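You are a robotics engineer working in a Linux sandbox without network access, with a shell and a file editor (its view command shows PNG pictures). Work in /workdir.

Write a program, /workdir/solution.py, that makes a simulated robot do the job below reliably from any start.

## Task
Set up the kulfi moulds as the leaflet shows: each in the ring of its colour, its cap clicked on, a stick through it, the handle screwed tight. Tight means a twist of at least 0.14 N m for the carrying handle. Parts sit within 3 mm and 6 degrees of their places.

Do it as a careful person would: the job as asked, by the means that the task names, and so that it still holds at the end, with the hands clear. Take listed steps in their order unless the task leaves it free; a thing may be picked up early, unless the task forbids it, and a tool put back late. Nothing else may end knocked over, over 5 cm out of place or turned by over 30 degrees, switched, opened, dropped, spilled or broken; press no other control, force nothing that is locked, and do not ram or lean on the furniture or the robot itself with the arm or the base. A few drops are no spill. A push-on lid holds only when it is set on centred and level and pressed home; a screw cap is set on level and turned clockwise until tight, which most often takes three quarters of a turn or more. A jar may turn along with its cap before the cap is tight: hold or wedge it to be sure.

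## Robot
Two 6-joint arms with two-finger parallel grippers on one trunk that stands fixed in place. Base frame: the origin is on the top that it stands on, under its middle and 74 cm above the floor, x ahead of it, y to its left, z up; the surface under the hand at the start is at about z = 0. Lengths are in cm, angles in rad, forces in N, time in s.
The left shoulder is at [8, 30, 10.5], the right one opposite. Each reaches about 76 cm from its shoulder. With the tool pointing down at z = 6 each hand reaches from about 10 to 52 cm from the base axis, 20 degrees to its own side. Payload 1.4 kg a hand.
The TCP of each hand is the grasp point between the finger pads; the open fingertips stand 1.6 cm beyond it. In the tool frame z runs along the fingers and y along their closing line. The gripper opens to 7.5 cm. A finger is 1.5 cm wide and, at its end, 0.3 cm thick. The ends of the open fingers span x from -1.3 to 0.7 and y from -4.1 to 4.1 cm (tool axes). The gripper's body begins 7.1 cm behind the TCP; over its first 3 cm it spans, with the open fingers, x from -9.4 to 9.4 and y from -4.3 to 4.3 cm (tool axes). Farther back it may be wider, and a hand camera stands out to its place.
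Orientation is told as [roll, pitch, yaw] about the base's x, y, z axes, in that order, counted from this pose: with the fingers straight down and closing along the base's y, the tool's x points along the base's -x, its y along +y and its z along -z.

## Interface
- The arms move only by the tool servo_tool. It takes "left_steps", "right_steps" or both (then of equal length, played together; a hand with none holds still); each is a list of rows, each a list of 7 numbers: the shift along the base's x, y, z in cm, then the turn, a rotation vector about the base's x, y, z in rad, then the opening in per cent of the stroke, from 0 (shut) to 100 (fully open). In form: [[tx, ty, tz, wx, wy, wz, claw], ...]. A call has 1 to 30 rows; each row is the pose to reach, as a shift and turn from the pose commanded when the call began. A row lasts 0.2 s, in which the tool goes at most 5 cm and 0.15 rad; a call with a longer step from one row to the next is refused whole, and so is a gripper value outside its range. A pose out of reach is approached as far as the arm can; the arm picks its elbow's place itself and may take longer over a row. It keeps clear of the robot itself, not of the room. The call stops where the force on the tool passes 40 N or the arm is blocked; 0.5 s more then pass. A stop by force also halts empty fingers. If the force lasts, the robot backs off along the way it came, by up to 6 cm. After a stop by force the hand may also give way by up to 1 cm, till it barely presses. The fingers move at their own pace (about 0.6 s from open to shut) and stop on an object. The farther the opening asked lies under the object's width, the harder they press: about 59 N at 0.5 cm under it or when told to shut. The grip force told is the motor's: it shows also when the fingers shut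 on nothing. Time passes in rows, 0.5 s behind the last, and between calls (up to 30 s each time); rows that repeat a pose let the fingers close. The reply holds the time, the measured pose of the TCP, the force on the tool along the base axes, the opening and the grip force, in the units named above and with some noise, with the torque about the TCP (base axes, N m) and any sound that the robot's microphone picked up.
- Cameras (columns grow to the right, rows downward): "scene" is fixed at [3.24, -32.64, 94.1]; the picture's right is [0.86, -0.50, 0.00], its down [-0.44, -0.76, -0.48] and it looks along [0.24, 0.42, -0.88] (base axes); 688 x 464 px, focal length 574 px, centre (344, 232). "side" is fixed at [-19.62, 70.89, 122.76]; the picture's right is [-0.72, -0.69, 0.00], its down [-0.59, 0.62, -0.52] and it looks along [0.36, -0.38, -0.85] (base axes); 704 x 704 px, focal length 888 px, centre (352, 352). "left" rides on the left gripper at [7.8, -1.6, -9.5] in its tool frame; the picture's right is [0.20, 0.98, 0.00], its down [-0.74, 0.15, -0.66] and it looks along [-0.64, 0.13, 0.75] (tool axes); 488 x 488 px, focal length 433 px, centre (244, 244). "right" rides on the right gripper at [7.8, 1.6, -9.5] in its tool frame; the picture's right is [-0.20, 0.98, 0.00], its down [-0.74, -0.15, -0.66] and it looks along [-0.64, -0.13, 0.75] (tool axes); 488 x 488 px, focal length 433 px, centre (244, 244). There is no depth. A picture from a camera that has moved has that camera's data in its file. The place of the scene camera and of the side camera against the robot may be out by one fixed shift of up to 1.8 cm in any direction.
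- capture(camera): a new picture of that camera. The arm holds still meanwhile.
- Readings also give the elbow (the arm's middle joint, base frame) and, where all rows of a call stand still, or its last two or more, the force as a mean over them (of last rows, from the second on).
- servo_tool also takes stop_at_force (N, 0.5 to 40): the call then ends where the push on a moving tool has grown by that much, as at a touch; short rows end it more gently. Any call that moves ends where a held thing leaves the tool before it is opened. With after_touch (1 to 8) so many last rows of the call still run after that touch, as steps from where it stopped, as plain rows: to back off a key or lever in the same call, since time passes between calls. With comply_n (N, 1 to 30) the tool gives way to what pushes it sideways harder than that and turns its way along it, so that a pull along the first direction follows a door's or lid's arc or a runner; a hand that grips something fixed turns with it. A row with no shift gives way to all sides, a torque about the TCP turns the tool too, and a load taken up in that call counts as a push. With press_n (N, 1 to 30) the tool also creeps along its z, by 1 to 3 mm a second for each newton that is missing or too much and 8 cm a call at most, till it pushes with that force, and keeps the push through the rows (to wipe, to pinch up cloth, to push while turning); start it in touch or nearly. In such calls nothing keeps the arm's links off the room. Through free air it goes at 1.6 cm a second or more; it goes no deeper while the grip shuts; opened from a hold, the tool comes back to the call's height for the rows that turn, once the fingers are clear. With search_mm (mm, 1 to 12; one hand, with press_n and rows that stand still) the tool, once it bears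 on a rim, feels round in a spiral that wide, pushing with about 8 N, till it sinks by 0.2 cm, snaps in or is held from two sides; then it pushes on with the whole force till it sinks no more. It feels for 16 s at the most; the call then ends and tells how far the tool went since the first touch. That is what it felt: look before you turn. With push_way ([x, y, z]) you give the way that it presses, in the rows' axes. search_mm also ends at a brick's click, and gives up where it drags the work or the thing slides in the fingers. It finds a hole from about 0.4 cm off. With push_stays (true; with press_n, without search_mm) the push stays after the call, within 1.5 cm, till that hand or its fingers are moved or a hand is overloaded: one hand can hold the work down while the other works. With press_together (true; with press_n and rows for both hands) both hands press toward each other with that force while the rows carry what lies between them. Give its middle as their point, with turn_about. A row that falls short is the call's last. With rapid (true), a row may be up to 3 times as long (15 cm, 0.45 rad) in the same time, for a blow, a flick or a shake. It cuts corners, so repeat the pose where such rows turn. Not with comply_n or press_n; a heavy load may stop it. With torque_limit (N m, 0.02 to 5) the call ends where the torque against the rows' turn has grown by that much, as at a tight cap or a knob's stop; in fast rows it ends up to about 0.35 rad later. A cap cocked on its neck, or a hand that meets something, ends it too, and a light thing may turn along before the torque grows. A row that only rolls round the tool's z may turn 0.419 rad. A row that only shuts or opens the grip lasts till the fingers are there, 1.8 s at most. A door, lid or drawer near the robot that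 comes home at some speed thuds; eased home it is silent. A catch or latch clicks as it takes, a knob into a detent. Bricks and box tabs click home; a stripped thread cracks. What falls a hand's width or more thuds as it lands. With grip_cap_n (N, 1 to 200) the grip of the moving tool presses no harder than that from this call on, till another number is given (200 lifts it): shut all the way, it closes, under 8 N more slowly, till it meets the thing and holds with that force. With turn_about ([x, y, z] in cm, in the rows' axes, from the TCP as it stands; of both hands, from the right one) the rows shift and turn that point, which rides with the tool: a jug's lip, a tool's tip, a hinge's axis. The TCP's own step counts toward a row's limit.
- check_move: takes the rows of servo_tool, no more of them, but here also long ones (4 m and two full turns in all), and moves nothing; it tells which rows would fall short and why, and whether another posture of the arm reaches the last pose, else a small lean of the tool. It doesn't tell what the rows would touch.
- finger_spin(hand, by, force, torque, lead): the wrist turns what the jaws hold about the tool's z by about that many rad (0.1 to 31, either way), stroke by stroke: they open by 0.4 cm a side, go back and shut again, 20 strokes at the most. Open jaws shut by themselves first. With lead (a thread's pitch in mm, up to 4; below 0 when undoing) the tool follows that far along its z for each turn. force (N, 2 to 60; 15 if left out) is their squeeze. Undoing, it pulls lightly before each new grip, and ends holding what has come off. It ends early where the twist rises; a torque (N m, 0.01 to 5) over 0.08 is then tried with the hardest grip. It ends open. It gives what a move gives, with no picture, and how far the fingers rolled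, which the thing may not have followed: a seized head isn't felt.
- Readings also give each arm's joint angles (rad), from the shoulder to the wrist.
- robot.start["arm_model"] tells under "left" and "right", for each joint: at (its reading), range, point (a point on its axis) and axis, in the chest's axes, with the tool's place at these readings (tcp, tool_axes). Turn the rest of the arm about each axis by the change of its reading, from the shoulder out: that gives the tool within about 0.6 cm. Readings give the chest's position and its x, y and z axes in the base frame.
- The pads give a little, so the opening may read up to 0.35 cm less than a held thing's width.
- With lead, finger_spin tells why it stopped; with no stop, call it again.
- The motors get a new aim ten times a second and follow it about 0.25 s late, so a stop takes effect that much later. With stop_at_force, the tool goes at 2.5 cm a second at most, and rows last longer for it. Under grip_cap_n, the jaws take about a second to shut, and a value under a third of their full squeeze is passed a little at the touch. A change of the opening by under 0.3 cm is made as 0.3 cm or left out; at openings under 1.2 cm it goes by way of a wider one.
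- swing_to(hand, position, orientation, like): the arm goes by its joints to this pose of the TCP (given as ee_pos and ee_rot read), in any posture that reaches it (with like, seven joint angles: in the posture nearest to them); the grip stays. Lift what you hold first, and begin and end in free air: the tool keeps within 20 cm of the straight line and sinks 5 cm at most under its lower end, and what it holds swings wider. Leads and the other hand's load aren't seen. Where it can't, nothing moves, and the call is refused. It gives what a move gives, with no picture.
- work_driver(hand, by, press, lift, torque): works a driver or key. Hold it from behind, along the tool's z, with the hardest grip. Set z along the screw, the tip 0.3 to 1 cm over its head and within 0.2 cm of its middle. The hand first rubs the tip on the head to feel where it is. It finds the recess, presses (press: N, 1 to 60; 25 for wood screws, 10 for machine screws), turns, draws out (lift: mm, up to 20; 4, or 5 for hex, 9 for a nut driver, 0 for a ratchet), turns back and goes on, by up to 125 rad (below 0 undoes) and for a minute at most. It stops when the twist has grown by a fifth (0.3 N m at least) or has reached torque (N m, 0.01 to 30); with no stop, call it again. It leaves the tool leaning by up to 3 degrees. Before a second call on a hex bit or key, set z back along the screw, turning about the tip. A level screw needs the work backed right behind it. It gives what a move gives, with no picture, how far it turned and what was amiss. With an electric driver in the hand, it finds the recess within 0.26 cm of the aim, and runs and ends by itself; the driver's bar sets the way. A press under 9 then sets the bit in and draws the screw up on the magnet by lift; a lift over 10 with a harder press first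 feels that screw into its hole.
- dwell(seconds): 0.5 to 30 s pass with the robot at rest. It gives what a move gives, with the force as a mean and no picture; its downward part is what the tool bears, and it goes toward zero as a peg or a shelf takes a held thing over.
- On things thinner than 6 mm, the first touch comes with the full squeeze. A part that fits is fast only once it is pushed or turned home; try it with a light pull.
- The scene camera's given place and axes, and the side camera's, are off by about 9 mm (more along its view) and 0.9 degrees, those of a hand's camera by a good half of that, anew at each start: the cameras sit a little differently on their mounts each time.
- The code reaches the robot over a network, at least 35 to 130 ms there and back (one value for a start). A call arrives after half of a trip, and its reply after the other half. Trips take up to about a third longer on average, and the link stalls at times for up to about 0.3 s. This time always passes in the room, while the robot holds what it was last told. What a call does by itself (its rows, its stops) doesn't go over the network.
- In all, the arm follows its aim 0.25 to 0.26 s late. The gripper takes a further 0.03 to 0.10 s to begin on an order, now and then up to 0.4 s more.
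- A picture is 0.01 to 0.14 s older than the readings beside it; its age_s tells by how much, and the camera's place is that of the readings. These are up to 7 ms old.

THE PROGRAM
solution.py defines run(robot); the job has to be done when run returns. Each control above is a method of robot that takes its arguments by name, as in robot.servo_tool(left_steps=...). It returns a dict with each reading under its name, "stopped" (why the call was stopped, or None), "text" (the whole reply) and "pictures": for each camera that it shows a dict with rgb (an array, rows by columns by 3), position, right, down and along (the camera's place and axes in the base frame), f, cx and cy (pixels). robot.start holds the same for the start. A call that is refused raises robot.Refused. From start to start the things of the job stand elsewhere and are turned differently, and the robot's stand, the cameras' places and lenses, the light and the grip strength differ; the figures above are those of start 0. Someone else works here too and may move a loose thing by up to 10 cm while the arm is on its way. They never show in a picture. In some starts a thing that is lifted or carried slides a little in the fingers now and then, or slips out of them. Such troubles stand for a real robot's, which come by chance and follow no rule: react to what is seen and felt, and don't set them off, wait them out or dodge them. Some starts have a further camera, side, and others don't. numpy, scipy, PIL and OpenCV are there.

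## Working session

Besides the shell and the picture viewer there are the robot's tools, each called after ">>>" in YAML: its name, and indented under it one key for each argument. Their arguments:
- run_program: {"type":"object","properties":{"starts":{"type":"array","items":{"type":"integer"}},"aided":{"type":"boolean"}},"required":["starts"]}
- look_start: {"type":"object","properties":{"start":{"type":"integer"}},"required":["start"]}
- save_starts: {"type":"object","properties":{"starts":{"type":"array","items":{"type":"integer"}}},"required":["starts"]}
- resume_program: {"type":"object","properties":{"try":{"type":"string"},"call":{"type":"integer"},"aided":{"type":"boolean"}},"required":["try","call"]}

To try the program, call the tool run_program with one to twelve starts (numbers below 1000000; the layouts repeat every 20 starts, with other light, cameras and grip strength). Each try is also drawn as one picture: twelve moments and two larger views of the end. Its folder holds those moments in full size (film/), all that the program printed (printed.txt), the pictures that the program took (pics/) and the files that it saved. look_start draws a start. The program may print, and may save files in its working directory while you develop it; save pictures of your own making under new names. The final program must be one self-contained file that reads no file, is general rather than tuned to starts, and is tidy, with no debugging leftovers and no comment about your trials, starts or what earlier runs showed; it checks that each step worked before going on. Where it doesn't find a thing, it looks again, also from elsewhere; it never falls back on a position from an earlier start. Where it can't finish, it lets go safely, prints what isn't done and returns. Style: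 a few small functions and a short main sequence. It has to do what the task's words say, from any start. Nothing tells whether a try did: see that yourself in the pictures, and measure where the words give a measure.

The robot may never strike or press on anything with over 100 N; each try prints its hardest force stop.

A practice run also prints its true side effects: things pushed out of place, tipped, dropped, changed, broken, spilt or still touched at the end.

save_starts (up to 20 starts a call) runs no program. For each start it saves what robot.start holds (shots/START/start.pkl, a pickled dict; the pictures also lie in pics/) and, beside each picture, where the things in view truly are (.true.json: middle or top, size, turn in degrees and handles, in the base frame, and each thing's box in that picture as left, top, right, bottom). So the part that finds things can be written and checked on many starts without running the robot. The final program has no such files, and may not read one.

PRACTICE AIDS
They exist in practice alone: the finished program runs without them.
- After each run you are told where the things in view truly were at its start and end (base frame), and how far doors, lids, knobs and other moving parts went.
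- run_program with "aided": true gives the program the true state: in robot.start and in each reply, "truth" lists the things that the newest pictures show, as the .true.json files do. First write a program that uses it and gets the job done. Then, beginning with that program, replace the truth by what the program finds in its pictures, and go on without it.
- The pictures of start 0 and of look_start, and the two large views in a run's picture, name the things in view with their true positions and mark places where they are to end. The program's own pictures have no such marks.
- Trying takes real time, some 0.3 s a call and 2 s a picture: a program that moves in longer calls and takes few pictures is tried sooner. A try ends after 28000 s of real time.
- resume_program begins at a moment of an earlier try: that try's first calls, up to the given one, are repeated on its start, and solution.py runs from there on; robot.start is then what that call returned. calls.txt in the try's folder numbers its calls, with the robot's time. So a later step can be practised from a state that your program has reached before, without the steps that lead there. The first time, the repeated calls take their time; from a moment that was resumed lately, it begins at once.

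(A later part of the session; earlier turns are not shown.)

```bash
cd /workdir && wc -l src/* && cat src/85_job.py src/90_main.py
```

```text
   154 src/10_geometry.py
   157 src/20_arm.py
   116 src/30_room.py
   254 src/40_vision.py
    79 src/45_eyes.py
   128 src/50_things.py
   282 src/60_scene.py
   142 src/70_plan.py
   256 src/80_look.py
   512 src/85_job.py
    19 src/90_main.py
  2099 total


# ---------------------------------------------------------------- handling parts

PITCH = 0.125 / (2 * np.pi)     # how far the handle's thread advances for each rad
TIGHT = 0.2                     # the twist (N m) at which it counts as tight
PATIENCE = 3000                 # the time (s) after which a mishap ends the job
SLIPS = turn(1, np.arange(-45, 46, 9) * DEG)     # how a part may turn between the pads


class Job(Watcher):
    """Takes the parts home. missed: the parts that the last search didn't turn up. setbacks: the failed goes, by hand, kind of part and ring."""

    def __init__(self, robot):
        super().__init__(robot)
        self.missed, self.setbacks = [], Counter()

    def guesses(self, view, part):
        """Where a part is taken to be, then where else a view has it, then how else it may rest there."""
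        yield part.pose
        if part.shown is not STICK_IN_HOLDER and not part.done:
            fit = self.scene.search(part, Overhead([view], part.middle - 16, part.middle + 16))
            yield from [fit.pose] if fit and fit.merit > 0.35 else []
            yield from self.scene.resting(part.shape, part.pose)

    def spot(self, hand, part, slack):
        """Notes exactly where a part is, looking round it if it has been moved."""
        view = self.scene.bare(self.look(hand), part) if part.shown is STICK else self.look(hand)
        for guess in self.guesses(view, part):
            clear = next(self.scene.unhidden([view], apply(guess, part.shown.core)[1], *self.scene.stack(part)))
            loose = 0.015 if guess[2, 2] > 0.999 else 0.06
            fit = look_closely(part.shown, part.shade, guess, [clear], np.array([slack, slack, 0.6 * slack, loose, loose, 0.1]))
            if fit.support > (0.48 if guess is part.pose else 0.56) and fit.filled > 0.3 and fit.seen > 20:
                hole = 3.5 * UP
                part.pose = shift(pos(fit.pose @ shift(hole)) - hole) if part.shown is STICK_IN_HOLDER else fit.pose
                return
        if not part.done:
            part.pose = None
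            raise Failed(f"the {part} isn't where it was")

    def take(self, move, lift):
        hand, part, leeway = move.hand, move.part, move.leeway + 0.35
        hand.opening = part.opening
        for _ in range(4):
            self.travel(hand, hand.inverse(shift(part.approach(move.tool)) @ move.tool))
            self.spot(hand, part, 0.7)
            move = Move(self, [hand], part, move.goal, leeway, under_way=True)
            if move.cost == np.inf:
                raise Failed(f"the {part} can't be taken as planned")
            if np.linalg.norm(difference(shift(part.approach(move.tool)) @ move.tool, hand.pose) * [1, 1, 1, 6, 6, 6]) < 2:
                break
        grip = inv(part.pose) @ move.tool
        hand.line(shift(0.55 * part.approach(move.tool)) @ move.tool, 1.0)
        self.spot(hand, part, 0.3)
        tool = part.pose @ grip
        if np.linalg.norm(pos(tool) - pos(move.tool)) > 1.5:
            raise Failed(f"the {part} has moved")
        hand.line(tool, 0.6)
        hand.settle(tool, within=0.15, height=0.2)
        if np.linalg.norm(pos(tool) - pos(hand.pose)) > 0.8:
            hand.line(shift(part.approach(tool)) @ tool, 1.0)
            raise Failed(f"something is in the way of taking the {part}")
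        hand.grip(0, part.force)
        hand.part, hand.held = part, clamped(inv(hand.pose) @ part.pose)
        hand.check_grip()
        hand.line(shift(lift * UP) @ hand.pose, 1.0)
        if part.shape is STICK and (hand.force[2] < -5.5 or np.linalg.norm(hand.torque) > 0.25):
            hand.line(tool, 0.5)
            self.let_go(hand)
            raise Failed("the stick is caught")

    def hover(self, hand, goal, depth):
        """The tool pose at which the held part best waits over its goal."""
        tools, costs = rate_puts(self.room(hand, hand.part), hand.part, inv(hand.held)[None], goal, depth, 1)
        if costs.min() == np.inf:
            raise Failed(f"the {hand.part} can't be put there as it is held")
        costs += np.tanh(4 * np.linalg.norm(tools[..., :3, 1] - hand.pose[:3, 1], axis=-1))
        return shift((depth + HOVER) * UP) @ tools[0, costs.argmin()]

    def sight_load(self, hand, *views):
        """Notes how the part sits in the hand, by some views of it. Tells whether they show it."""
        part, views = hand.part, [copy.copy(view) for view in views]
        for view in views:
            view.pose = inv(hand.pose) @ view.pose
        shape, slack = part.top if part.done else part.shape, np.array([0.8, 0.12, 0.5, 0.012, 0.12, 0.012])
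        if part.thin:
            slack = slack * ([0.3, 1, 0.3, 1, 0.3, 1] if len(views) == 1 else [1.4, 6 if shape is HANDLE else 1, 1.5, 1, 1, 1])
        fit = look_closely(shape, part.shade, hand.held, views, slack)
        if fit.support < 0.66 and len(views) > part.thin and not part.done:
            slipped = [look_closely(shape, part.shade, held, views, slack * [1.2, 1, 2, 1, 1, 1]) for held in SLIPS @ hand.held]
            best = max(slipped, key=lambda fit: fit.support * (1 + fit.filled))
            fit = best if best.support * (1 + best.filled) > 1.1 * fit.support * (1 + fit.filled) else fit
        if fit.support > 0.45:
            hand.held = fit.pose
        return fit.support > 0.45

    def sight_seat(self, view, part, slack, note=True):
        """The part's seat as a view has it, going by the whole stand and then by the part under it; None if the view doesn't show it."""
        scene, view, under = self.scene, self.without_loads(view), self.scene.under(part)
        stand = scene.fit_stand(view, scene.stand, np.array([slack, slack, 0.6 * slack, 0.015, 0.015, slack / 12]))
        error, seat, support = stand.pose @ inv(scene.stand), scene.seat(part), stand.support
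        if under:
            view.pose = inv(error) @ view.pose
            clear = next(scene.unhidden([view], apply(under.pose, under.top.core)[1], part, *scene.stack(under)))
            fit = look_closely(under.top, under.shade, under.pose, [clear], np.array([0.4, 0.4, 0.01, 0.01, 0.01, 0.01]))
            if fit.support > 0.55 and fit.seen > 55 and fit.filled > 0.5:
                seat, support = fit.pose @ shift(-under.rest * UP), support + fit.support - 0.55
        if support < 0.45 or stand.seen < 40:
            return None
        if note:
            if under:
                under.pose = seat @ shift(under.rest * UP)
            scene.move_stand(stand.pose)
        return error @ seat

    def find_seat(self, hand):
        """Carries the held part to where its seat is in sight, and finds the stand anew if it has been moved."""
        part, scene = hand.part, self.scene
        for _ in range(3):
            hover = self.hover(hand, scene.home(part.ring, part.seat), part.entry - part.seat)
            self.travel(hand, self.vantage(hand, hover, pos(scene.home(part.ring, part.entry))))
            hand.check_grip()
            view = self.look(hand)
            self.sight_load(hand, view)
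            seat = self.sight_seat(view, part, 0.7)
            if seat is not None:
                return seat
            self.stand_views()
        raise Failed(f"the place for the {part} can't be made out")

    def side_view(self, hand, seat):
        """The other hand's view of the held part, set right by the seat in it."""
        part, view = hand.part, self.look(self.other(hand))
        there = self.sight_seat(view, part, 0.7, False)
        if there is None:
            raise Failed(f"the place for the {part} is out of sight")
        view.pose = shift(pos((seat - there) @ shift(part.entry * UP))) @ view.pose
        return next(self.scene.unhidden([view], pos(hand.pose @ hand.held) + UP, *self.scene.stack(part)))

    def measure(self, hand, seat, slack):
        """Looks at the held part and its seat together. Returns the seat's frame."""
        hand.check_grip()
        part = hand.part
        if part is self.scene.handle:
            first = self.side_view(hand, seat)
            self.watch(hand, pos(seat) + part.entry * UP, unit(pos(first.pose - seat) * [1, 1, 0]))
            self.sight_load(hand, first, self.side_view(hand, seat))
            return seat
        view = self.look(hand)
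        if not part.thin:
            self.sight_load(hand, view)
        here = self.sight_seat(view, part, slack)
        seat = seat if here is None else here
        if part.thin:
            self.sight_load(hand, view, self.side_view(hand, seat))
        return seat

    def line_up(self, hand, seat):
        """Holds the part just over its seat. Returns the seat's frame as seen from there."""
        part = hand.part
        for n in range(5):
            trial = part.thin and n == 0
            tool = hand.over(seat, part.gap + 1.2 * trial)
            if np.linalg.norm(rotvec(tool @ inv(hand.pose))) > 12 * DEG:
                raise Failed(f"the {part} has turned in the fingers")
            hand.settle(tool, pos(hand.held), within=0.05)
            seat = self.measure(hand, seat, 0.25 if n else 0.45)
            height = pos(inv(seat) @ hand.pose @ hand.held)[2] - part.entry
            miss = difference(hand.pose @ hand.held, hand.over(seat, height) @ hand.held)
            ev("miss", miss[:2], round(height, 2), miss[3:5] / DEG)
            if np.hypot(*miss[:2]) < part.play and np.linalg.norm(miss[3:]) < 2.5 * DEG and not trial:
                break
        return seat

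    def enter(self, hand, seat, depth):
        """Lines the held part up and lowers it by depth into its seat, anew if it meets the rim. Returns the seat's frame."""
        part = hand.part
        for _ in range(3):
            seat, foot = self.line_up(hand, seat), pos(hand.held)
            hand.dip(hand.over(seat, 0.45), foot)
            hand.trim(hand.over(seat, pos(inv(seat) @ hand.pose @ hand.held)[2] - part.entry), foot, 0.05)
            ev("ready", pos(inv(seat) @ hand.pose @ hand.held), hand.force)
            for _ in range(2):
                hand.dip(hand.over(seat, -0.6), foot)
            ev("dipped", pos(inv(seat) @ hand.pose @ hand.held), hand.force)
            if depth > 0.6:
                hand.line(hand.holding(seat, part.entry - depth), 0.25)
            ev("enter", pos(inv(seat) @ hand.pose @ hand.held), hand.force)
            if pos(inv(seat) @ hand.pose @ hand.held)[2] < part.entry - max(depth / 2, depth - 0.55):
                return seat
            hand.dip(hand.over(seat, part.gap), foot)
        raise Failed(f"the {part} doesn't go in")

    def let_go(self, hand):
        part = hand.part
        ways = shift(np.outer([0.4, 0.55, 0.7, 0.85, 1], placed(part, hand.pose @ hand.held).approach(hand.pose)))
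        hand.relax()
        hand.grip(min(hand.width + 1.4, FULL_OPENING))
        hand.part = None
        with suppress(Failed):
            hand.line(ways[np.sum(hand.inverse(ways[1:] @ hand.pose)[:, 2] > LOWER[2])] @ hand.pose, 1.0)

    def set_down(self, hand, goal, depth=1.0):
        """Puts the held part on the table."""
        part = hand.part
        self.travel(hand, hand.inverse(self.hover(hand, goal, depth)))
        hand.check_grip()
        self.sight_load(hand, self.look(hand))
        hand.settle(shift(depth * UP) @ hand.holding(goal, 0), pos(hand.held), within=0.15)
        hand.line(shift(-0.15 * UP) @ hand.holding(goal, 0), 0.25)
        part.pose = self.scene.resting(part.shape, goal)[0]
        self.let_go(hand)

    def seat_mould(self, hand, seat):
        seat = self.enter(hand, seat, 1.2)
        hand.line(hand.holding(seat, 2.0), 0.6)
        hand.settle(hand.holding(seat, 1.6), pos(hand.held))
        hand.line(hand.holding(seat, Mould.seat), 0.25)

    def seat_cap(self, hand, seat):
        """Presses the cap ever harder until it clicks, and takes a fresh grip if it doesn't."""
        hand.snapped = False
        seat = self.enter(hand, seat, 0.6)
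        tool = hand.holding(seat, Cap.seat + 0.1)
        for _ in range(3):
            with suppress(Failed):
                for _ in range(7):
                    if not hand.snapped:
                        hand.press(5, pos(hand.held))
                        ev("press", pos(inv(seat) @ hand.pose @ hand.held), hand.force)
            if hand.snapped:
                return
            hand.relax()
            hand.grip(hand.width + 1.2)
            hand.settle(tool, within=0.15)
            hand.grip(0, Cap.force)
            hand.check_grip()
        raise Failed(f"the {hand.part} doesn't click")

    def seat_stick(self, hand, seat):
        seat = self.enter(hand, seat, 1.9)
        hand.line(hand.holding(seat, Stick.seat), 0.5)
        ev("stick", pos(inv(seat) @ hand.pose @ hand.held), hand.force)
        if pos(inv(seat) @ hand.pose @ hand.held)[2] > Stick.seat + 1:
            raise Failed("the stick is stuck")

    def seat_handle(self, hand, seat):
        hand.part.tight = False
        self.enter(hand, seat, 0.6)
        for _ in range(2):
            hand.press(3, pos(hand.held))
        ev("handle", pos(inv(seat) @ hand.pose @ hand.held), hand.force)
        if pos(inv(seat) @ hand.pose @ hand.held)[2] > Handle.seat + 0.3:
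            raise Failed("the handle doesn't go onto its stud")

    def stroke(self, hand):
        """The tool poses of the widest clockwise turn that the hand can give the handle as it holds it."""
        axis = pos(hand.pose @ hand.held @ shift(KNOB.core[1]))
        tools = shift(axis) @ headings(5, 65)[::-1] @ shift(-axis) @ hand.pose
        q, here = hand.inverse(tools), len(tools) // 2
        able = (joint_room(q) > 0.1) & (q[:, 2] > 0.65) & (self.room(hand, hand.part).gaps(q, 4.5).min(-1) > 0.6)
        return tools[here - np.cumprod(able[here - 1::-1]).sum():here + 1 + np.cumprod(able[here + 1:]).sum()]

    def screw(self, hand):
        """Turns the handle stroke by stroke, until a fresh grip meets the tightening torque at once.

        The joints' friction may end a stroke too, so the limit rises while strokes end early with little twist.
        """
        self.park(self.other(hand))
        tools, turned, limit = self.stroke(hand), 0, TIGHT
        travel = np.clip(pos(hand.pose @ hand.held)[2] - Handle.rest, 0.2, 0.5)
        while turned < 7 * 360 * DEG and len(tools) > 4:
            path, before = hand.inverse(shift(-min(PITCH * turned, travel) * UP) @ tools), hand.pose
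            stopped = hand.follow(path[abs(path - hand.q).sum(1).argmin():], torque_limit=limit)
            angle = -difference(hand.pose, before)[5]
            stuck = stopped and angle < 25 * DEG
            ev("turn", round((turned + angle) / DEG), stopped, hand.torque)
            if stuck and turned and (-hand.torque[2] > TIGHT or limit > 2 * TIGHT):
                return self.wrench(hand)
            turned, limit = turned + max(angle, 20 * DEG), limit + 0.07 if stuck else TIGHT
            hand.relax()
            hand.grip(4.4)
            hand.follow(path[abs(path - hand.q).sum(1).argmin()::-1])
            hand.settle(hand.forward(path[0]), within=0.15)
            hand.grip(0, Handle.force)
            hand.check_grip()
        raise Failed("the handle doesn't get tight")

    def wrench(self, hand):
        """Gives the snug handle a last, slow and firm twist."""
        axis = pos(hand.pose @ hand.held @ shift(KNOB.core[1]))
        hand.part.tight = True
        hand.follow(hand.inverse(shift(axis) @ turn(2, -np.arange(1, 9) * 2 * DEG) @ shift(-axis) @ hand.pose), torque_limit=0.35)
        ev("wrench", hand.torque)

    def lift_clear(self, hand):
        """Draws the held part up out of its seat."""
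        hand.check_grip()
        hand.line(shift(max(hand.part.entry + HOVER - pos(hand.pose @ hand.held)[2], 0) * UP) @ hand.pose, 0.6)

    def bring_home(self, hand):
        """Puts the held part into its seat, in up to three goes."""
        part, scene = hand.part, self.scene
        for last in (False, False, True):
            try:
                seat = self.find_seat(hand)
                self.travel(hand, hand.inverse(self.hover(hand, shift(pos(seat) + part.seat * UP), part.entry - part.seat)))
                if part.thin:
                    self.watch(hand, pos(seat) + (part.entry + 0.5) * UP, np.cross(UP, hand.pose[:3, 1]), 0.7 * UP)
                return {Mould: self.seat_mould, Cap: self.seat_cap, Stick: self.seat_stick, Handle: self.seat_handle}[type(part)](hand, seat)
            except Failed:
                hand.check_grip()
                self.setbacks[hand, type(part), part.ring] += 1
                if last:
                    raise
            self.lift_clear(hand)
            if isinstance(part, Stick):
                part.ring = min(scene.free_rings, key=lambda ring: awkwardness(self, hand, placed(part, part.pose, ring)))
            if scene.under(part):
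                self.sight_home(scene.under(part), self.stand_views())

    def carry_out(self, move):
        """Takes a part to its goal, or mends it if it is home already."""
        hand, part = move.hand, move.part
        if move.goal is not None:
            self.take(move, part.lift)
            return self.set_down(hand, move.goal)
        if not part.done:
            self.take(move, part.lift)
            self.bring_home(hand)
            self.scene.note_home(part)
        elif part.tight:
            self.straighten(move)
        else:
            self.take(move, 0)
        if not part.tight:
            self.screw(hand)
        self.let_go(hand)

    def put_aside(self, hand):
        """Puts the held part back where it was or on a free place; tilted, if it can't be put down square as it is held."""
        part, scene = hand.part, self.scene
        self.lift_clear(hand)
        goals, room = [] if part.shown is STICK_IN_HOLDER else [(-2, part.pose)], self.room(hand, part)
        for spot in staging_places(self, part, 5):
            goals += [(0, goal) for goal in (scene.lying_at(spot, part.shape) if part.thin else [spot])]
            for tool in hand_pose(0, np.array([-35, -15, 10]) * DEG):
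                balls = carried(tool, np.vstack([hand.load, hand_balls(hand.side, hand.width)]))
                tilted = shift([*-placed(part, tool @ hand.held).middle[:2], 0.2 - (balls[:, 2] - balls[:, 3]).min()]) @ tool @ hand.held
                goals += [(15 + 20 * abs(tilted[2, 2] - (not part.thin)), goal) for goal in spot @ headings(60) @ tilted]
        costs = [cost + rate_puts(room, part, inv(hand.held)[None], goal, 1, 0.5)[1].min() for cost, goal in goals]
        self.set_down(hand, goals[np.argmin(costs)][1])

    def recover(self):
        """Puts down what a hand still holds, or lets go of it if it is home or there is no other way."""
        for hand in self.hands:
            part = hand.part
            if part is not None and not part.done:
                with suppress(Failed):
                    self.put_aside(hand)
            if hand.part is not None:
                part.pose = part.pose if part.done else None
                with suppress(Failed):
                    self.let_go(hand)

    def stand_views(self):
        """Finds the stand exactly. Returns views of it from above, each set right by the stand in it."""
        scene = self.scene
        for _ in range(3):
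            views = []
            for view in self.scan(apply(scene.stand, RING_PLACES + 9 * UP), np.full(len(RING_PLACES), 2.2), 4):
                fit = self.spot_stand(view, pos(scene.stand) - 22, pos(scene.stand) + 22)
                if fit and fit.seen > 300:
                    scene.move_stand(fit.pose)
                    view.pose = inv(fit.pose) @ view.pose
                    views.append(view)
            for view in views:
                view.pose = scene.stand @ view.pose
            if len(views) > 1:
                return views
            self.locate_stand()
        raise Failed("the stand can't be looked over")

    def sight_home(self, part, views):
        """Notes how a part stands in its place. Returns how far its top is off, or None if the views don't show it there."""
        home, top = self.scene.home(part.ring, part.rest), shift(part.shape.length * UP)
        clear = list(self.scene.unhidden(views, apply(home, part.top.core)[1], *self.scene.stack(part)))
        fit = look_closely(part.top, part.shade, home, clear, np.array([0.8, 0.8, 0.3, 0.03, 0.03, 0.01]))
        ev("inspect", part, round(fit.support, 2), round(fit.filled, 2), pos(fit.pose @ top - home @ top))
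        if fit.support < 0.45 or fit.filled < 0.3:
            return None
        if not part.thin:
            part.pose = shift((part.rest - pos(fit.pose)[2]) * UP) @ fit.pose
        return np.linalg.norm(pos(part.pose @ top - home @ top)[:2])

    def inspect(self, parts):
        """Looks whether parts are home. Those that turn up elsewhere count as not done; returns those that lean or are loose."""
        views = self.stand_views()
        offsets = {part: self.sight_home(part, views) for part in parts}
        missing = [part for part in parts if offsets[part] is None]
        for part in missing:
            part.done, part.pose = False, None
        try:
            self.find(missing, [], (0.58, 0.52, 0.48))
        finally:
            for part in missing:
                if part.pose is None:
                    self.scene.note_home(part)
        return [part for part in parts if part.done and (not part.tight or not part.thin and (offsets[part] or 0) > 0.3)]

    def straighten(self, move):
        """Lifts a leaning mould a little, by itself or by its cap, and sets it down upright."""
        hand, part, scene = move.hand, move.part, self.scene
        self.take(move, 0.4)
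        view = self.look(hand)
        self.sight_load(hand, view)
        fit = scene.fit_stand(view, scene.stand, np.array([0.5, 0.5, 0.3, 0.015, 0.015, 0.04]))
        seat = (fit.pose @ inv(scene.stand) if fit.support > 0.5 else np.eye(4)) @ scene.home(part.ring, 0)
        hand.settle(hand.holding(seat, part.rest + 0.4), pos(hand.held), within=0.05)
        hand.line(hand.holding(seat, part.rest - 0.05), 0.2)
        for straightened in reversed(scene.stack(part)):
            scene.note_home(straightened)

    def next_move(self, parts):
        """Plans for the parts that are not home yet. Those that are lost are looked for, and left till last if they don't turn up."""
        if any(isinstance(part, Stick) and part.pose is None and part not in self.missed for part in parts):
            self.find_holder()
        lost = [part for part in parts if part.pose is None]
        self.find(lost if len(lost) == len(parts) else [part for part in lost if part not in self.missed], [])
        self.missed, found = ([part for part in parts if (part.pose is None) is missing] for missing in (True, False))
        if not found:
            self.check_homes(parts)
            raise Failed(f"the {parts[0]} doesn't lie about")
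        if isinstance(parts[0], Stick):
            self.share_rings(found)
        move = next_move(self, found)
        if move is None:
            for part in found:
                part.pose = None
            raise Failed(f"no way to take the {found[0]} home")
        return move

    def share_rings(self, sticks):
        """Gives each stick the free ring that suits it best, and a lying one the handier end for its foot."""
        for stick in sticks:
            poses = [stick.pose] + [stick.pose @ shift(STICK.length * UP) @ turn(0, np.pi)] * int(stick.lying)
            ways = [placed(stick, pose, ring) for pose in poses for ring in self.scene.free_rings]
            best = min(ways, key=lambda way: Move(self, self.hands, way, leeway=0.3).cost)
            stick.pose, stick.ring = best.pose, best.ring

    def check_homes(self, parts):
        """Notes which of some lost parts are in their places after all."""
        views = self.stand_views()
        for part in parts:
            for part.ring in self.scene.free_rings if isinstance(part, Stick) else [part.ring]:
                self.scene.note_home(part)
                if self.sight_home(part, views) is not None:
                    break
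                part.done, part.pose = False, None

    def attempt(self, move):
        """Carries out a move; if it fails, that grip is less liked from then on."""
        try:
            self.carry_out(move)
        except Failed:
            move.part.failed_tools += (move.tool,)
            raise
        move.part.failed_tools = ()

    def install(self, parts):
        """Takes parts home one by one, looks them over and mends them, going on after a mishap."""
        rounds, mishaps = 0, 0
        for _ in range(4 * len(parts) + 12):
            try:
                checkpoint(self)
                left = [part for part in parts if not part.done]
                if left:
                    self.attempt(self.next_move(left))
                    continue
                faulty, rounds = self.inspect(parts + [cap for cap in self.scene.caps if cap.done and cap not in parts]), rounds + 1
                if all(part.done for part in parts) and (not faulty or rounds > 4):
                    return
                for move in filter(None, (next_move(self, [part]) for part in faulty)):
                    self.attempt(move)
            except Exception as mishap:
                print("Mishap:", mishap)
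                self.recover()
                mishaps += 1
                if mishaps > 9 or max(hand.reply["time_s"] for hand in self.hands) > PATIENCE:
                    break
        if not all(part.done for part in parts):
            raise Failed(f"not every {type(parts[0]).__name__.lower()} could be put in its place")

    def lay_out(self, parts):
        """Moves the parts that can't be taken home from where they lie."""
        for part in parts:
            try:
                checkpoint(self)
                move = self.next_move([part])
                if move.goal is not None:
                    self.attempt(move)
            except Failed:
                self.recover()

    def finish(self):
        """Lets go, gets the hands clear and tells what isn't done."""
        self.recover()
        for hand in self.hands * 2:
            with suppress(Failed):
                self.park(hand)
        left = [str(part) for part in self.scene.parts if not (part.done and part.tight)]
        print("Not done: " + ", ".join(left) if left else "The kulfi set is put together.")


# ---------------------------------------------------------------- the job

def run(robot):
    job = Job(robot)
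    scene = job.scene
    try:
        job.get_ready()
        job.lay_out([cap for cap in scene.caps if hemmed_in(job, cap)])
        job.install(scene.moulds)
        job.lay_out([scene.handle])
        job.install(scene.caps)
        job.install(scene.sticks)
        job.install([scene.handle])
    except Failed as failure:
        print("Stopped:", failure)
    finally:
        job.finish()
```

```bash
cd /workdir && cat src/20_arm.py src/30_room.py src/70_plan.py
```

```text
# ---------------------------------------------------------------- arms

FRICTION = np.array([4, 12, 12, 12, 10, 8]) * 1e-3     # how far each joint stops short of its command
STIFFNESS = np.array([80, 80, 80, 10, 10, 10]) * 100   # N cm / rad
WRIST_LEAD = np.array([0, 0, 0, 0.55, 0.55, 0.55])     # rows by which the slower joints are led
SHOULDER, FULL_OPENING = np.eye(6)[1], 7.5


def eased(n):
    shares = np.arange(1, n + 1) / n
    return shares - np.sin(2 * np.pi * shares) / 9


class Failed(Exception):
    """A step did not work."""


class Arm:
    """One arm. Joint angles are as the motors read them; poses are true ones, by the calibrated base and joint offsets."""

    def __init__(self, robot, side):
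        self.robot, self.side = robot, side
        self.nominal = self.base = BASES[side]
        self.offset = np.zeros(6)
        self.opening, self.snapped = FULL_OPENING, False
        self.note(robot.start)
        self.aim = self.q

    def note(self, reply):
        side = self.side
        pose = shift(reply[side + "_ee_pos"])
        pose[:3, :3] = Rotation.from_euler("xyz", reply[side + "_ee_rot"]).as_matrix()
        self.q = inverse(self.nominal, pose @ turn(1, np.pi))
        self.width = reply[side + "_grip_width"]
        self.force, self.torque = np.array(reply[side + "_force"]), np.array(reply[side + "_wrist_torque"])
        self.snapped |= "snap" in reply.get("text", "")
        self.reply = reply

    def links(self, q):
        return links(self.base, q + self.offset + droop(q))

    def forward(self, q):
        return self.links(q)[-1]

    def inverse(self, pose):
        q = inverse(self.base, pose) - self.offset
        return q - droop(q - droop(q))

    @property
    def pose(self):
        return self.forward(self.q)

    def jacobian(self, point):
        """Shift of a point that rides with the tool, and turn of the tool, for each joint."""
        return difference(self.forward(self.q + 1e-5 * np.eye(6)) @ shift(point), self.pose @ shift(point)).T / 1e-5

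    def send(self, commands, **options):
        """Plays commanded joint angles as rows, in as many calls as it takes. Tells whether a torque limit ended them."""
        commands = np.clip(commands, np.minimum(LOWER + 0.015 - [0, 0, 0.1, 0, 0, 0], self.aim), np.maximum(UPPER - 0.015, self.aim))
        poses = [forward(self.nominal, self.aim)]
        for pose in forward(self.nominal, commands):
            n = int(max(np.linalg.norm(pos(pose) - pos(poses[-1])) / 4.9, np.linalg.norm(rotvec(pose @ inv(poses[-1]))) / 0.147)) + 1
            poses.extend(between(poses[-1], pose, np.arange(1, n + 1) / n))
        for first in range(0, len(poses) - 1, 30):
            part = np.array(poses[first + 1:first + 31])
            rows = np.c_[difference(part, poses[first]), np.full(len(part), 100 * self.opening / FULL_OPENING)].tolist()
            try:
                self.note(self.robot.servo_tool(**{self.side + "_steps": rows}, **options))
            except self.robot.Refused as refusal:
                raise Failed(f"a move was refused: {refusal}")
            stop = self.reply["stopped"]
            if stop or "out of reach" in self.reply["text"]:
                self.aim, twisted = self.q, "torque grew" in (stop or "")
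                if twisted or not stop and np.linalg.norm(pos(forward(self.nominal, self.q) - poses[-1])) < 2.5:
                    return twisted
                raise Failed(f"the {self.side} arm was stopped: {stop or 'out of reach'}")
            self.aim = inverse(self.nominal, part[-1])
        self.aim = commands[-1]
        return False

    def follow(self, path, rest=1, **options):
        """Moves through joint angles, one set a row, making up for friction and for the slow wrist."""
        path = np.vstack([self.q, np.clip(path, LOWER, UPPER), np.clip(path[-1], LOWER, UPPER)])
        held, slack, commands = self.q, np.clip(self.aim - self.q, -2.5 * FRICTION, 2.5 * FRICTION), []
        for before, now, after in zip(path, path[1:], path[2:]):
            way, moves = np.sign(now - held), abs(now - held) > 1e-3
            slack = np.where(moves, way * np.maximum(way * slack, FRICTION), slack)
            held = np.where(moves, now, held)
            commands.append(held + slack + WRIST_LEAD * (after - before) / 2 * (len(path) > 3))
        commands += [held + slack] * rest
        return self.send(commands, **options)

    def swing(self, stops):
        """Moves through free air from one set of joint angles to the next."""
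        path = []
        for a, b in zip([self.q] + stops, stops):
            poses = self.forward(a + np.outer(np.linspace(0, 1, 9), b - a))
            steps = difference(poses[1:], poses[:-1])
            rows = np.maximum(np.linalg.norm(steps[:, :3], axis=1) / 2.9, np.linalg.norm(steps[:, 3:], axis=1) / 0.085).sum()
            path.extend(a + np.outer(eased(int(max(rows, abs(b - a).max() / 0.12)) + 1), b - a))
        self.follow(np.array(path))
        short = stops[-1] - self.q
        self.aim = self.aim - np.where(abs(short) > 0.03, 1, 0.2) * short

    def line(self, goal, step=3.0, rest=1):
        """Moves the tool straight to goal, easing in and out; a joint at its limit stays there."""
        way = difference(goal, self.pose)
        n = int(max(np.linalg.norm(way[:3]) / step, np.linalg.norm(way[3:]) / 0.09)) + 1
        path = self.inverse(between(self.pose, goal, eased(n)))
        if joint_room(path).min() < -0.25:
            raise Failed("a straight move leaves the arm's reach")
        self.follow(path, rest)

    def arc(self, goal, point, height):
        """The pose from which the shoulder alone lowers a point that rides with the tool by height, ending at goal."""
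        return self.forward(self.inverse(goal).clip(LOWER - 0.2) + SHOULDER * height / self.jacobian(point)[2, 1])

    def dip(self, goal, point):
        """Brings a point to the height at which goal has it. The shoulder does it alone, so that no other joint's friction throws it aside."""
        rise = pos((goal - self.pose) @ shift(point))[2]
        if abs(rise) > 0.12:
            self.follow(self.q + np.outer(eased(int(abs(rise) / 0.25) + 1), SHOULDER * rise / self.jacobian(point)[2, 1]))

    def trim(self, goal, point, within):
        """Brings a point the last millimetres sideways to where goal has it, with the wrist alone."""
        weights = np.array([1, 1, 0.1, 2, 2, 2])
        for _ in range(4):
            miss = difference(goal @ shift(point), self.pose @ shift(point))
            if np.hypot(*miss[:2]) < within:
                return
            change = np.linalg.lstsq(weights[:, None] * self.jacobian(point)[:, 3:], weights * miss, rcond=None)[0]
            self.follow(np.array([self.q + np.r_[0, 0, 0, change]]))

    def settle(self, goal, point=(0, 0, 0), within=0.08, height=0.25):
        """Brings a point that rides with the tool to where goal has it."""
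        for _ in range(4):
            miss = difference(goal @ shift(point), self.pose @ shift(point))
            if np.hypot(*miss[:2]) > 0.6 or abs(miss[2]) > 0.8 or np.linalg.norm(miss[3:]) > 2.5 * DEG:
                self.line(goal, 0.6, rest=0)
            elif abs(miss[2]) > height:
                self.dip(goal, point)
        self.trim(goal, point, within)

    def press(self, force, point=(0, 0, 0), rows=4):
        """Bears down through a point that rides with the tool, by leading the soft joints."""
        bend = self.jacobian(point)[2] * -force / STIFFNESS
        self.send(self.aim + np.outer(np.arange(1, rows + 1) / rows, bend))

    def relax(self):
        """Stops pressing on whatever the tool bears on."""
        self.send([self.q + np.clip(self.aim - self.q, -FRICTION, FRICTION) / 2])

    def grip(self, opening, force=None):
        self.opening = opening
        self.send([self.aim], **({"grip_cap_n": force} if force else {}))


# ---------------------------------------------------------------- keeping clear

# Balls (x, y, z, radius) that cover the robot. A finger's y counts outward from its pad.
FINGER_BALLS = np.array([
    [0.35, 0.15, 1.3, 0.35], [-0.45, 0.15, 1.2, 0.4], [0.2, 0.3, 0.1, 0.45], [-1.2, 0.3, 0.1, 0.5],
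    [0.1, 0.45, -1.4, 0.6], [-2.4, 0.45, -1.3, 0.6], [-0.2, 1.0, -3.1, 1.0], [-1.9, 1.0, -3.1, 1.0], [-3.7, 1.0, -3.3, 1.0],
    [-0.8, 2.0, -5.7, 1.8], [-3.3, 2.0, -5.7, 1.8], [-5.8, 2.0, -6.2, 1.7], [-8.2, 2.0, -6.4, 1.6]])
BODY_BALLS = np.array([
    [-1.3, 2.3, -8.6, 2.2], [-1.3, -2.3, -8.6, 2.2], [-7.5, 2.3, -8.6, 2.2], [-7.5, -2.3, -8.6, 2.2], [-1, 0, -9, 1.9], [-4.4, 0, -9.3, 2.2],
    [-7.7, 0, -8.9, 1.9], [-4.4, 2.4, -8.9, 1.9], [-4.4, -2.4, -8.9, 1.9], [-4.4, 0, -11.5, 3.3], [-4.4, 0, -15.5, 3.3], [1.5, 0.8, -12, 1.3], [5, 1.3, -11.3, 1.3], [8.4, 1.7, -10.3, 2.1]])
LINK_BALLS = [np.array([[0, 0, 0, 4.2], [0, 0, 5, 4.0], [0, 0, 10, 3.5], [0, 0, 15, 3.5], [0, 0, 20.5, 4.2]]),
              np.array([[0, 0, 0, 5.5], [6, 0, 5, 4.5], [12, 0, 6, 3.5], [18, 0, 6, 3.5]]),
              np.array([[0, 0, 0, 4.5]]), np.array([[0, 0, 3, 3.5], [0, 0, 6.5, 3.3]])]
NO_BALLS = np.zeros((0, 4))


def carried(pose, balls):
    points = apply(pose, balls[:, :3])
    return np.concatenate([points, np.broadcast_to(balls[:, 3:], points.shape[:-1] + (1,))], -1).astype(np.float32)


def hand_balls(side, opening):
    finger = FINGER_BALLS + [0, opening / 2, 0, 0]
    return np.vstack([finger, finger * [1, -1, 1, 1], BODY_BALLS * [1, -1 if side == "left" else 1, 1, 1]])


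def corner_gap(a, b):
    return np.where((a > 0) & (b > 0), np.sqrt(a * a + b * b), np.maximum(a, b))


class Solid:
    """A box about its pose, grown sideways by a radius: a cylinder if it has no width. In planning, it counts as no nearer than least."""

    def __init__(self, pose, half, radius=0.0, least=-99.0):
        self.pose, self.half, self.radius, self.least = pose, np.float32(half), radius, least
        self.back = inv(pose).astype(np.float32)

    def gap(self, points):
        x, y, z = abs(self.back[:3, :3] @ points.reshape(-1, 3).T + self.back[:3, 3:]) - self.half[:, None]
        return corner_gap(corner_gap(x, y) - self.radius, z).reshape(points.shape[:-1])

    @property
    def corners(self):
        box = np.unique(grid(*np.outer(self.half, [-1, 1])), axis=0)
        return apply(self.pose, (box[:, None] + pos(turn(2, np.arange(12) * 30 * DEG) @ shift([self.radius, 0, 0]))).reshape(-1, 3))


def rod(a, b, radius):
    a, b = np.asarray(a, float), np.asarray(b, float)
    return Solid(standing((a + b) / 2, unit(b - a)), (0, 0, np.linalg.norm(b - a) / 2), radius)


POLE = [rod((0, 0, 0), (0, 0, 5), 6), rod((0, 0, 5), (0, 0, 12), 4.5), rod((0, 0, 8), (-12, 0, 45), 4.5)]
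MOUNTS = [Solid(base @ shift(-10.5 * UP), (4.6, 11.3, 8)) for base in BASES.values()]


def arm_solids(arm, q):
    """An arm at joint angles q, from its base plate out to its fingers."""
    shoulder, elbow, _, wrist, tool = arm.links(q)
    return [Solid(arm.base @ shift([0, 0, -10.5]), (3.6, 10.3, 0.3)), rod(pos(arm.base) - 10.5 * UP, pos(arm.base) - UP, 4),
            rod(pos(shoulder @ shift(-4 * UP)), pos(elbow), 4.5), Solid(elbow @ shift([0, 0, 2]), (5.5, 5, 7.5)), Solid(elbow @ shift([15, 0, 6]), (14, 4, 4.5)),
            Solid(wrist @ shift([-2, 0, 3]), (7, 4, 7)), Solid(tool @ shift([-4.3, 0, -12]), (5.5, 5, 5.5)),
            rod(*apply(tool, np.array([[0, 0, -11.5], [10, 0, -10]])), 3.5), Solid(tool @ shift([-4.3, 0, -2.5]), (5.5, 6.5, 4.2))]


class Room:
    """Solids that one arm has to keep clear of."""

    def __init__(self, arm, solids):
        self.arm, self.solids, self.foot = arm, solids, arm_solids(arm, arm.q)[1]

    def gaps(self, q, opening, load=NO_BALLS):
        return np.maximum(self.true_gaps(q, opening, load), [-99] + [solid.least for solid in self.solids])

    def true_gaps(self, q, opening, load):
        """At joint angles q, how far the arm with its load (balls in the tool frame) is from itself and from each solid."""
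        frames = self.arm.links(q)
        hand = carried(frames[-1], np.vstack([hand_balls(self.arm.side, opening), load]))
        arm = np.concatenate([carried(frame, balls) for frame, balls in zip(frames, LINK_BALLS)], -2)
        apart = np.linalg.norm(hand[..., None, :3] - arm[..., None, :8, :3], axis=-1) - hand[..., None, 3] - arm[..., None, :8, 3]
        own = np.minimum(apart.min(-1) - 0.5, self.foot.gap(hand[..., :3]) - hand[..., 3]).min(-1)
        balls = np.concatenate([hand, arm[..., 3:, :]], -2)
        points, radii = np.ascontiguousarray(balls[..., :3]), balls[..., 3]
        return np.stack([own] + [(solid.gap(points) - radii).min(-1) for solid in self.solids], -1)

    def route(self, goal, load, stops, margin=2.5):
        """The shortest clear way through joint space: straight, or by one or two of the stops."""
        def length(a, b):
            return np.linalg.norm((a - b) * [1.6, 1.2, 1.2, 1, 0.8, 0.7], axis=-1)

        def clear(a, b):
            q = a[..., None, :] + np.linspace(0, 1, 24)[1:-1, None] * (b - a)[..., None, :]
            away = np.linalg.norm(pos(arm.forward(q))[..., None, :] - pos(ends), axis=-1)
            needed = np.minimum(margin, (end_gaps + 0.2 * away[..., None]).min(-2))
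            return (self.true_gaps(q, opening, load) > needed).all((-1, -2))

        arm, start, opening = self.arm, self.arm.q, max(self.arm.width, self.arm.opening)
        ends, end_gaps = arm.forward(np.array([start, goal])), self.true_gaps(np.array([start, goal]), opening, load)
        end_gaps = np.minimum(0.75 * end_gaps, end_gaps) - 0.15
        if clear(start, goal):
            return [goal]
        raised = [shift([*(back * unit(pos(arm.base) - pos(end))[:2]), up]) @ end @ turn(1, -tilt * DEG)
                  for end in ends for up in (3, 7, 12, 17) for tilt in (-20, 0, 15, 30) for back in (0, 7)]
        stops = np.vstack([arm.inverse(np.array(raised)), stops[np.argsort(length(stops, start) + length(stops, goal))[:60]]])
        stops = stops[joint_room(stops) > 0.04]
        stops = stops[(self.true_gaps(stops, opening, load) > np.minimum(0.6 * margin, end_gaps.min(0) + 1)).all(-1)]
        first, last = stops[clear(start, stops)], stops[clear(stops, goal)]
        total = length(start, first)[:, None] + length(first[:, None], last) + length(last, goal) + 0.3 * (first[:, None] != last).any(-1)
        i, j = np.unravel_index(np.argsort(total, axis=None)[:400], total.shape)
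        for n in range(0, len(i), 20):
            a, b = first[i[n:n + 20]], last[j[n:n + 20]]
            for k in np.flatnonzero(clear(a, b)):
                return [a[k], goal] if (a[k] == b[k]).all() else [a[k], b[k], goal]
        raise Failed("no clear way for the arm")


# ---------------------------------------------------------------- planning grips

SPINS = headings(10)
HOVER = 2.5     # how high over its seat a part waits to be lined up


def squared(pose):
    """The pose of a round thing, spun so that its y axis is level if it leans."""
    x, y, z = pose[:3, 2]
    return pose if z > 0.995 else shift(pos(pose)) @ turn(2, np.arctan2(y, x)) @ turn(1, np.arccos(z))


def clamped(held):
    """A part's pose in the tool frame once the pads have centred and squared it."""
    point = pos(inv(held)) * UP
    return shift(pos(held @ shift(point)) * [1, 0, 1]) @ turn(1, np.arctan2(held[..., 0, 2], held[..., 2, 2])) @ shift(-point)


def rate(room, tools, offsets, opening, leeway):
    """What it costs to work at each tool pose and at its offsets: tight room, joints near their limits, jaws off level.

    Plans are made with as little leeway as will do, and carried out with some more.
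    """
    q = room.arm.inverse(shift(offsets) @ tools)
    slant, spare = abs(tools[..., 2, 1]), joint_room(q).min(0)
    able, costs = (spare > 0.06 - 0.1 * leeway) & (slant < 0.42 + 0.2 * leeway), np.full(spare.shape, np.inf)
    if able.any():
        gaps, (_, _, elbow, _, yaw, roll) = room.gaps(q[:, able], opening).min(0), q[0, able].T
        tight = 0.4 * (2 - gaps).clip(0)**2 + 10 * (0.15 - gaps).clip(0)
        costs[able] = (np.where(gaps.min(-1) > 0.15 - leeway, tight.sum(-1), np.inf) + 5 * slant[able]
                       + 30 * (0.25 - spare[able]).clip(0)**2 + 0.6 * yaw**2 + 0.4 * roll**2 + 45 * (1.05 - elbow).clip(0)**2)
    return costs


def tilt(tools):
    return np.arccos(-tools[..., 2, 2].clip(-1, 1)) / DEG


def likeness(tools, tool):
    return 1 - np.tanh(3 * np.linalg.norm(rotvec(tools @ inv(tool)), axis=-1))


def rate_takes(room, part, grips, leeway):
    """Tool poses, by grip and spin, to take a part, and their costs."""
    tools = squared(part.pose) @ SPINS @ grips[:, None]
    way = part.approach(tools)
    costs = rate(room, tools, np.array([0 * way, way / 2, way, 0 * way + part.lift * UP]), part.opening, leeway)
    costs += sum(3 * likeness(tools, tool)**0.3 for tool in part.failed_tools)
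    return tools, costs + (0.04 * abs(tilt(grips) - part.best_tilt) + 6 * abs(grips[:, 2, 1]))[:, None]


def rate_puts(room, part, grips, goal, depth, leeway):
    """Tool poses, by grip and spin, to put a part at goal from by depth higher up, and their costs."""
    tools = squared(goal) @ SPINS @ grips[:, None]
    return tools, rate(room, tools, np.outer([0, 0.5, 1], (depth + HOVER) * UP)[:, None, None], part.widths[1] + 1.3, leeway)


def awkwardness(job, hand, part):
    """What speaks against a hand for taking a part home: its failed goes there, and too little room for the other hand to watch."""
    own, other = (np.linalg.norm(pos(job.scene.home(part.ring, 10) - arm.base)) for arm in (hand, job.other(hand)))
    return 3 * job.setbacks[hand, type(part), part.ring] + part.thin * (max(28 - other, 0) + 0.15 * (min(own, 35) - 27))


class Move:
    """The cheapest way for one of some hands to take a part to a goal: its home, or a place on the table."""

    def __init__(self, job, hands, part, goal=None, leeway=0, under_way=False):
        self.part, self.goal, self.leeway, self.cost, grips = part, goal, leeway, np.inf, part.grips(goal)
        for hand in hands:
            room = job.room(hand)
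            room.solids += job.scene.stacks(part) if goal is None else []
            tools, takes = rate_takes(room, part, grips, leeway)
            takes += (0.7 * (tilt(grips) - part.most_tilt).clip(0)[:, None] if goal is None else 0) - 2 * under_way * likeness(tools, hand.pose)
            able = np.flatnonzero(takes.min(1) < np.inf)
            if len(able):
                _, puts = rate_puts(job.room(hand, part), part, inv(clamped(inv(grips[able]))), *self.ending(job.scene), leeway)
                if part is job.scene.handle and goal is None:
                    puts = np.max([np.roll(puts, k, 1) for k in range(-3, 4)], 0)     # it takes room to turn
                costs = takes[able].min(1) + puts.min(1) + (awkwardness(job, hand, part) if goal is None else 0)
                if costs.min() < self.cost:
                    grip = able[costs.argmin()]
                    self.cost, self.hand, self.tool = costs.min(), hand, tools[grip, takes[grip].argmin()]

    def ending(self, scene):
        """Where the part is let go, and how deep it goes in to get there."""
        part = self.part
        return (scene.home(part.ring, part.seat), part.entry - part.seat) if self.goal is None else (self.goal, 1.0)


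def hemmed_in(job, part):
    """Whether the filled stand would leave no good way to take a part."""
    rooms = [Room(hand, job.room(hand).solids + job.scene.stacks(part)) for hand in job.hands]
    return part.pose is not None and min(rate_takes(room, part, part.grips(None), 0)[1].min() for room in rooms) > 9


def staging_places(job, part, count=10):
    """Free places on the table that suit both the hand nearest to a part and the one nearest to its home."""
    spots, room = job.scene.free_spots(part)
    costs = 0.5 * (9 - room).clip(0) + np.where(room < 4.5, np.inf, 0)
    for end in (part.middle, pos(job.scene.home(part.ring, 0))):
        base = min((pos(hand.base) for hand in job.hands), key=lambda p: np.linalg.norm(p - end))
        costs += (np.linalg.norm(pos(spots) - base, axis=1) - 33)**2 / 60 + np.linalg.norm(pos(spots) - end, axis=1) / 25
    while count and costs.min() < np.inf:
        spot, count = spots[costs.argmin()], count - 1
        costs[np.linalg.norm(pos(spots) - pos(spot), axis=1) < 5] = np.inf
        yield spot


def placed(part, pose, ring=None):
    """A stand-in for a part that lies elsewhere or is meant for another ring."""
    part = copy.copy(part)
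    part.pose, part.ring = pose, part.ring if ring is None else ring
    return part


def options(job, parts, leeway):
    """Moves that take one of the parts home, or else to where it can be taken home from, each with what it costs in all."""
    def plan(part, goal=None):
        return Move(job, job.hands, part, goal, leeway)

    found = [(move.cost - 6, move) for move in map(plan, parts)]
    for part in parts if min(cost for cost, _ in found) > 3 and not parts[0].done else []:
        spots = list(staging_places(job, part))
        moves = [plan(part, spot) for spot in spots if not part.thin]
        found += [(move.cost / 2 + plan(placed(part, move.goal)).cost, move) for move in moves if move.cost < np.inf]
        if (part.lying or part.thin) and min(cost for cost, _ in found) > 15:
            for spot, move in ((spot, plan(part, lying)) for spot in spots[:3] for lying in job.scene.lying_at(spot, part.shape)):
                if move.cost < np.inf:
                    turned = placed(part, move.goal)
                    found.append((5 + move.cost / 2 + min(plan(turned).cost, np.inf if part.thin else plan(turned, spot).cost), move))
    return found


def next_move(job, parts):
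    """The best move for any of the parts, or None."""
    for leeway in (0, 0.3, 0.6, 1.0):
        cost, move = min(options(job, parts, leeway), key=lambda option: option[0])
        if cost < np.inf:
            return move
    return None
```

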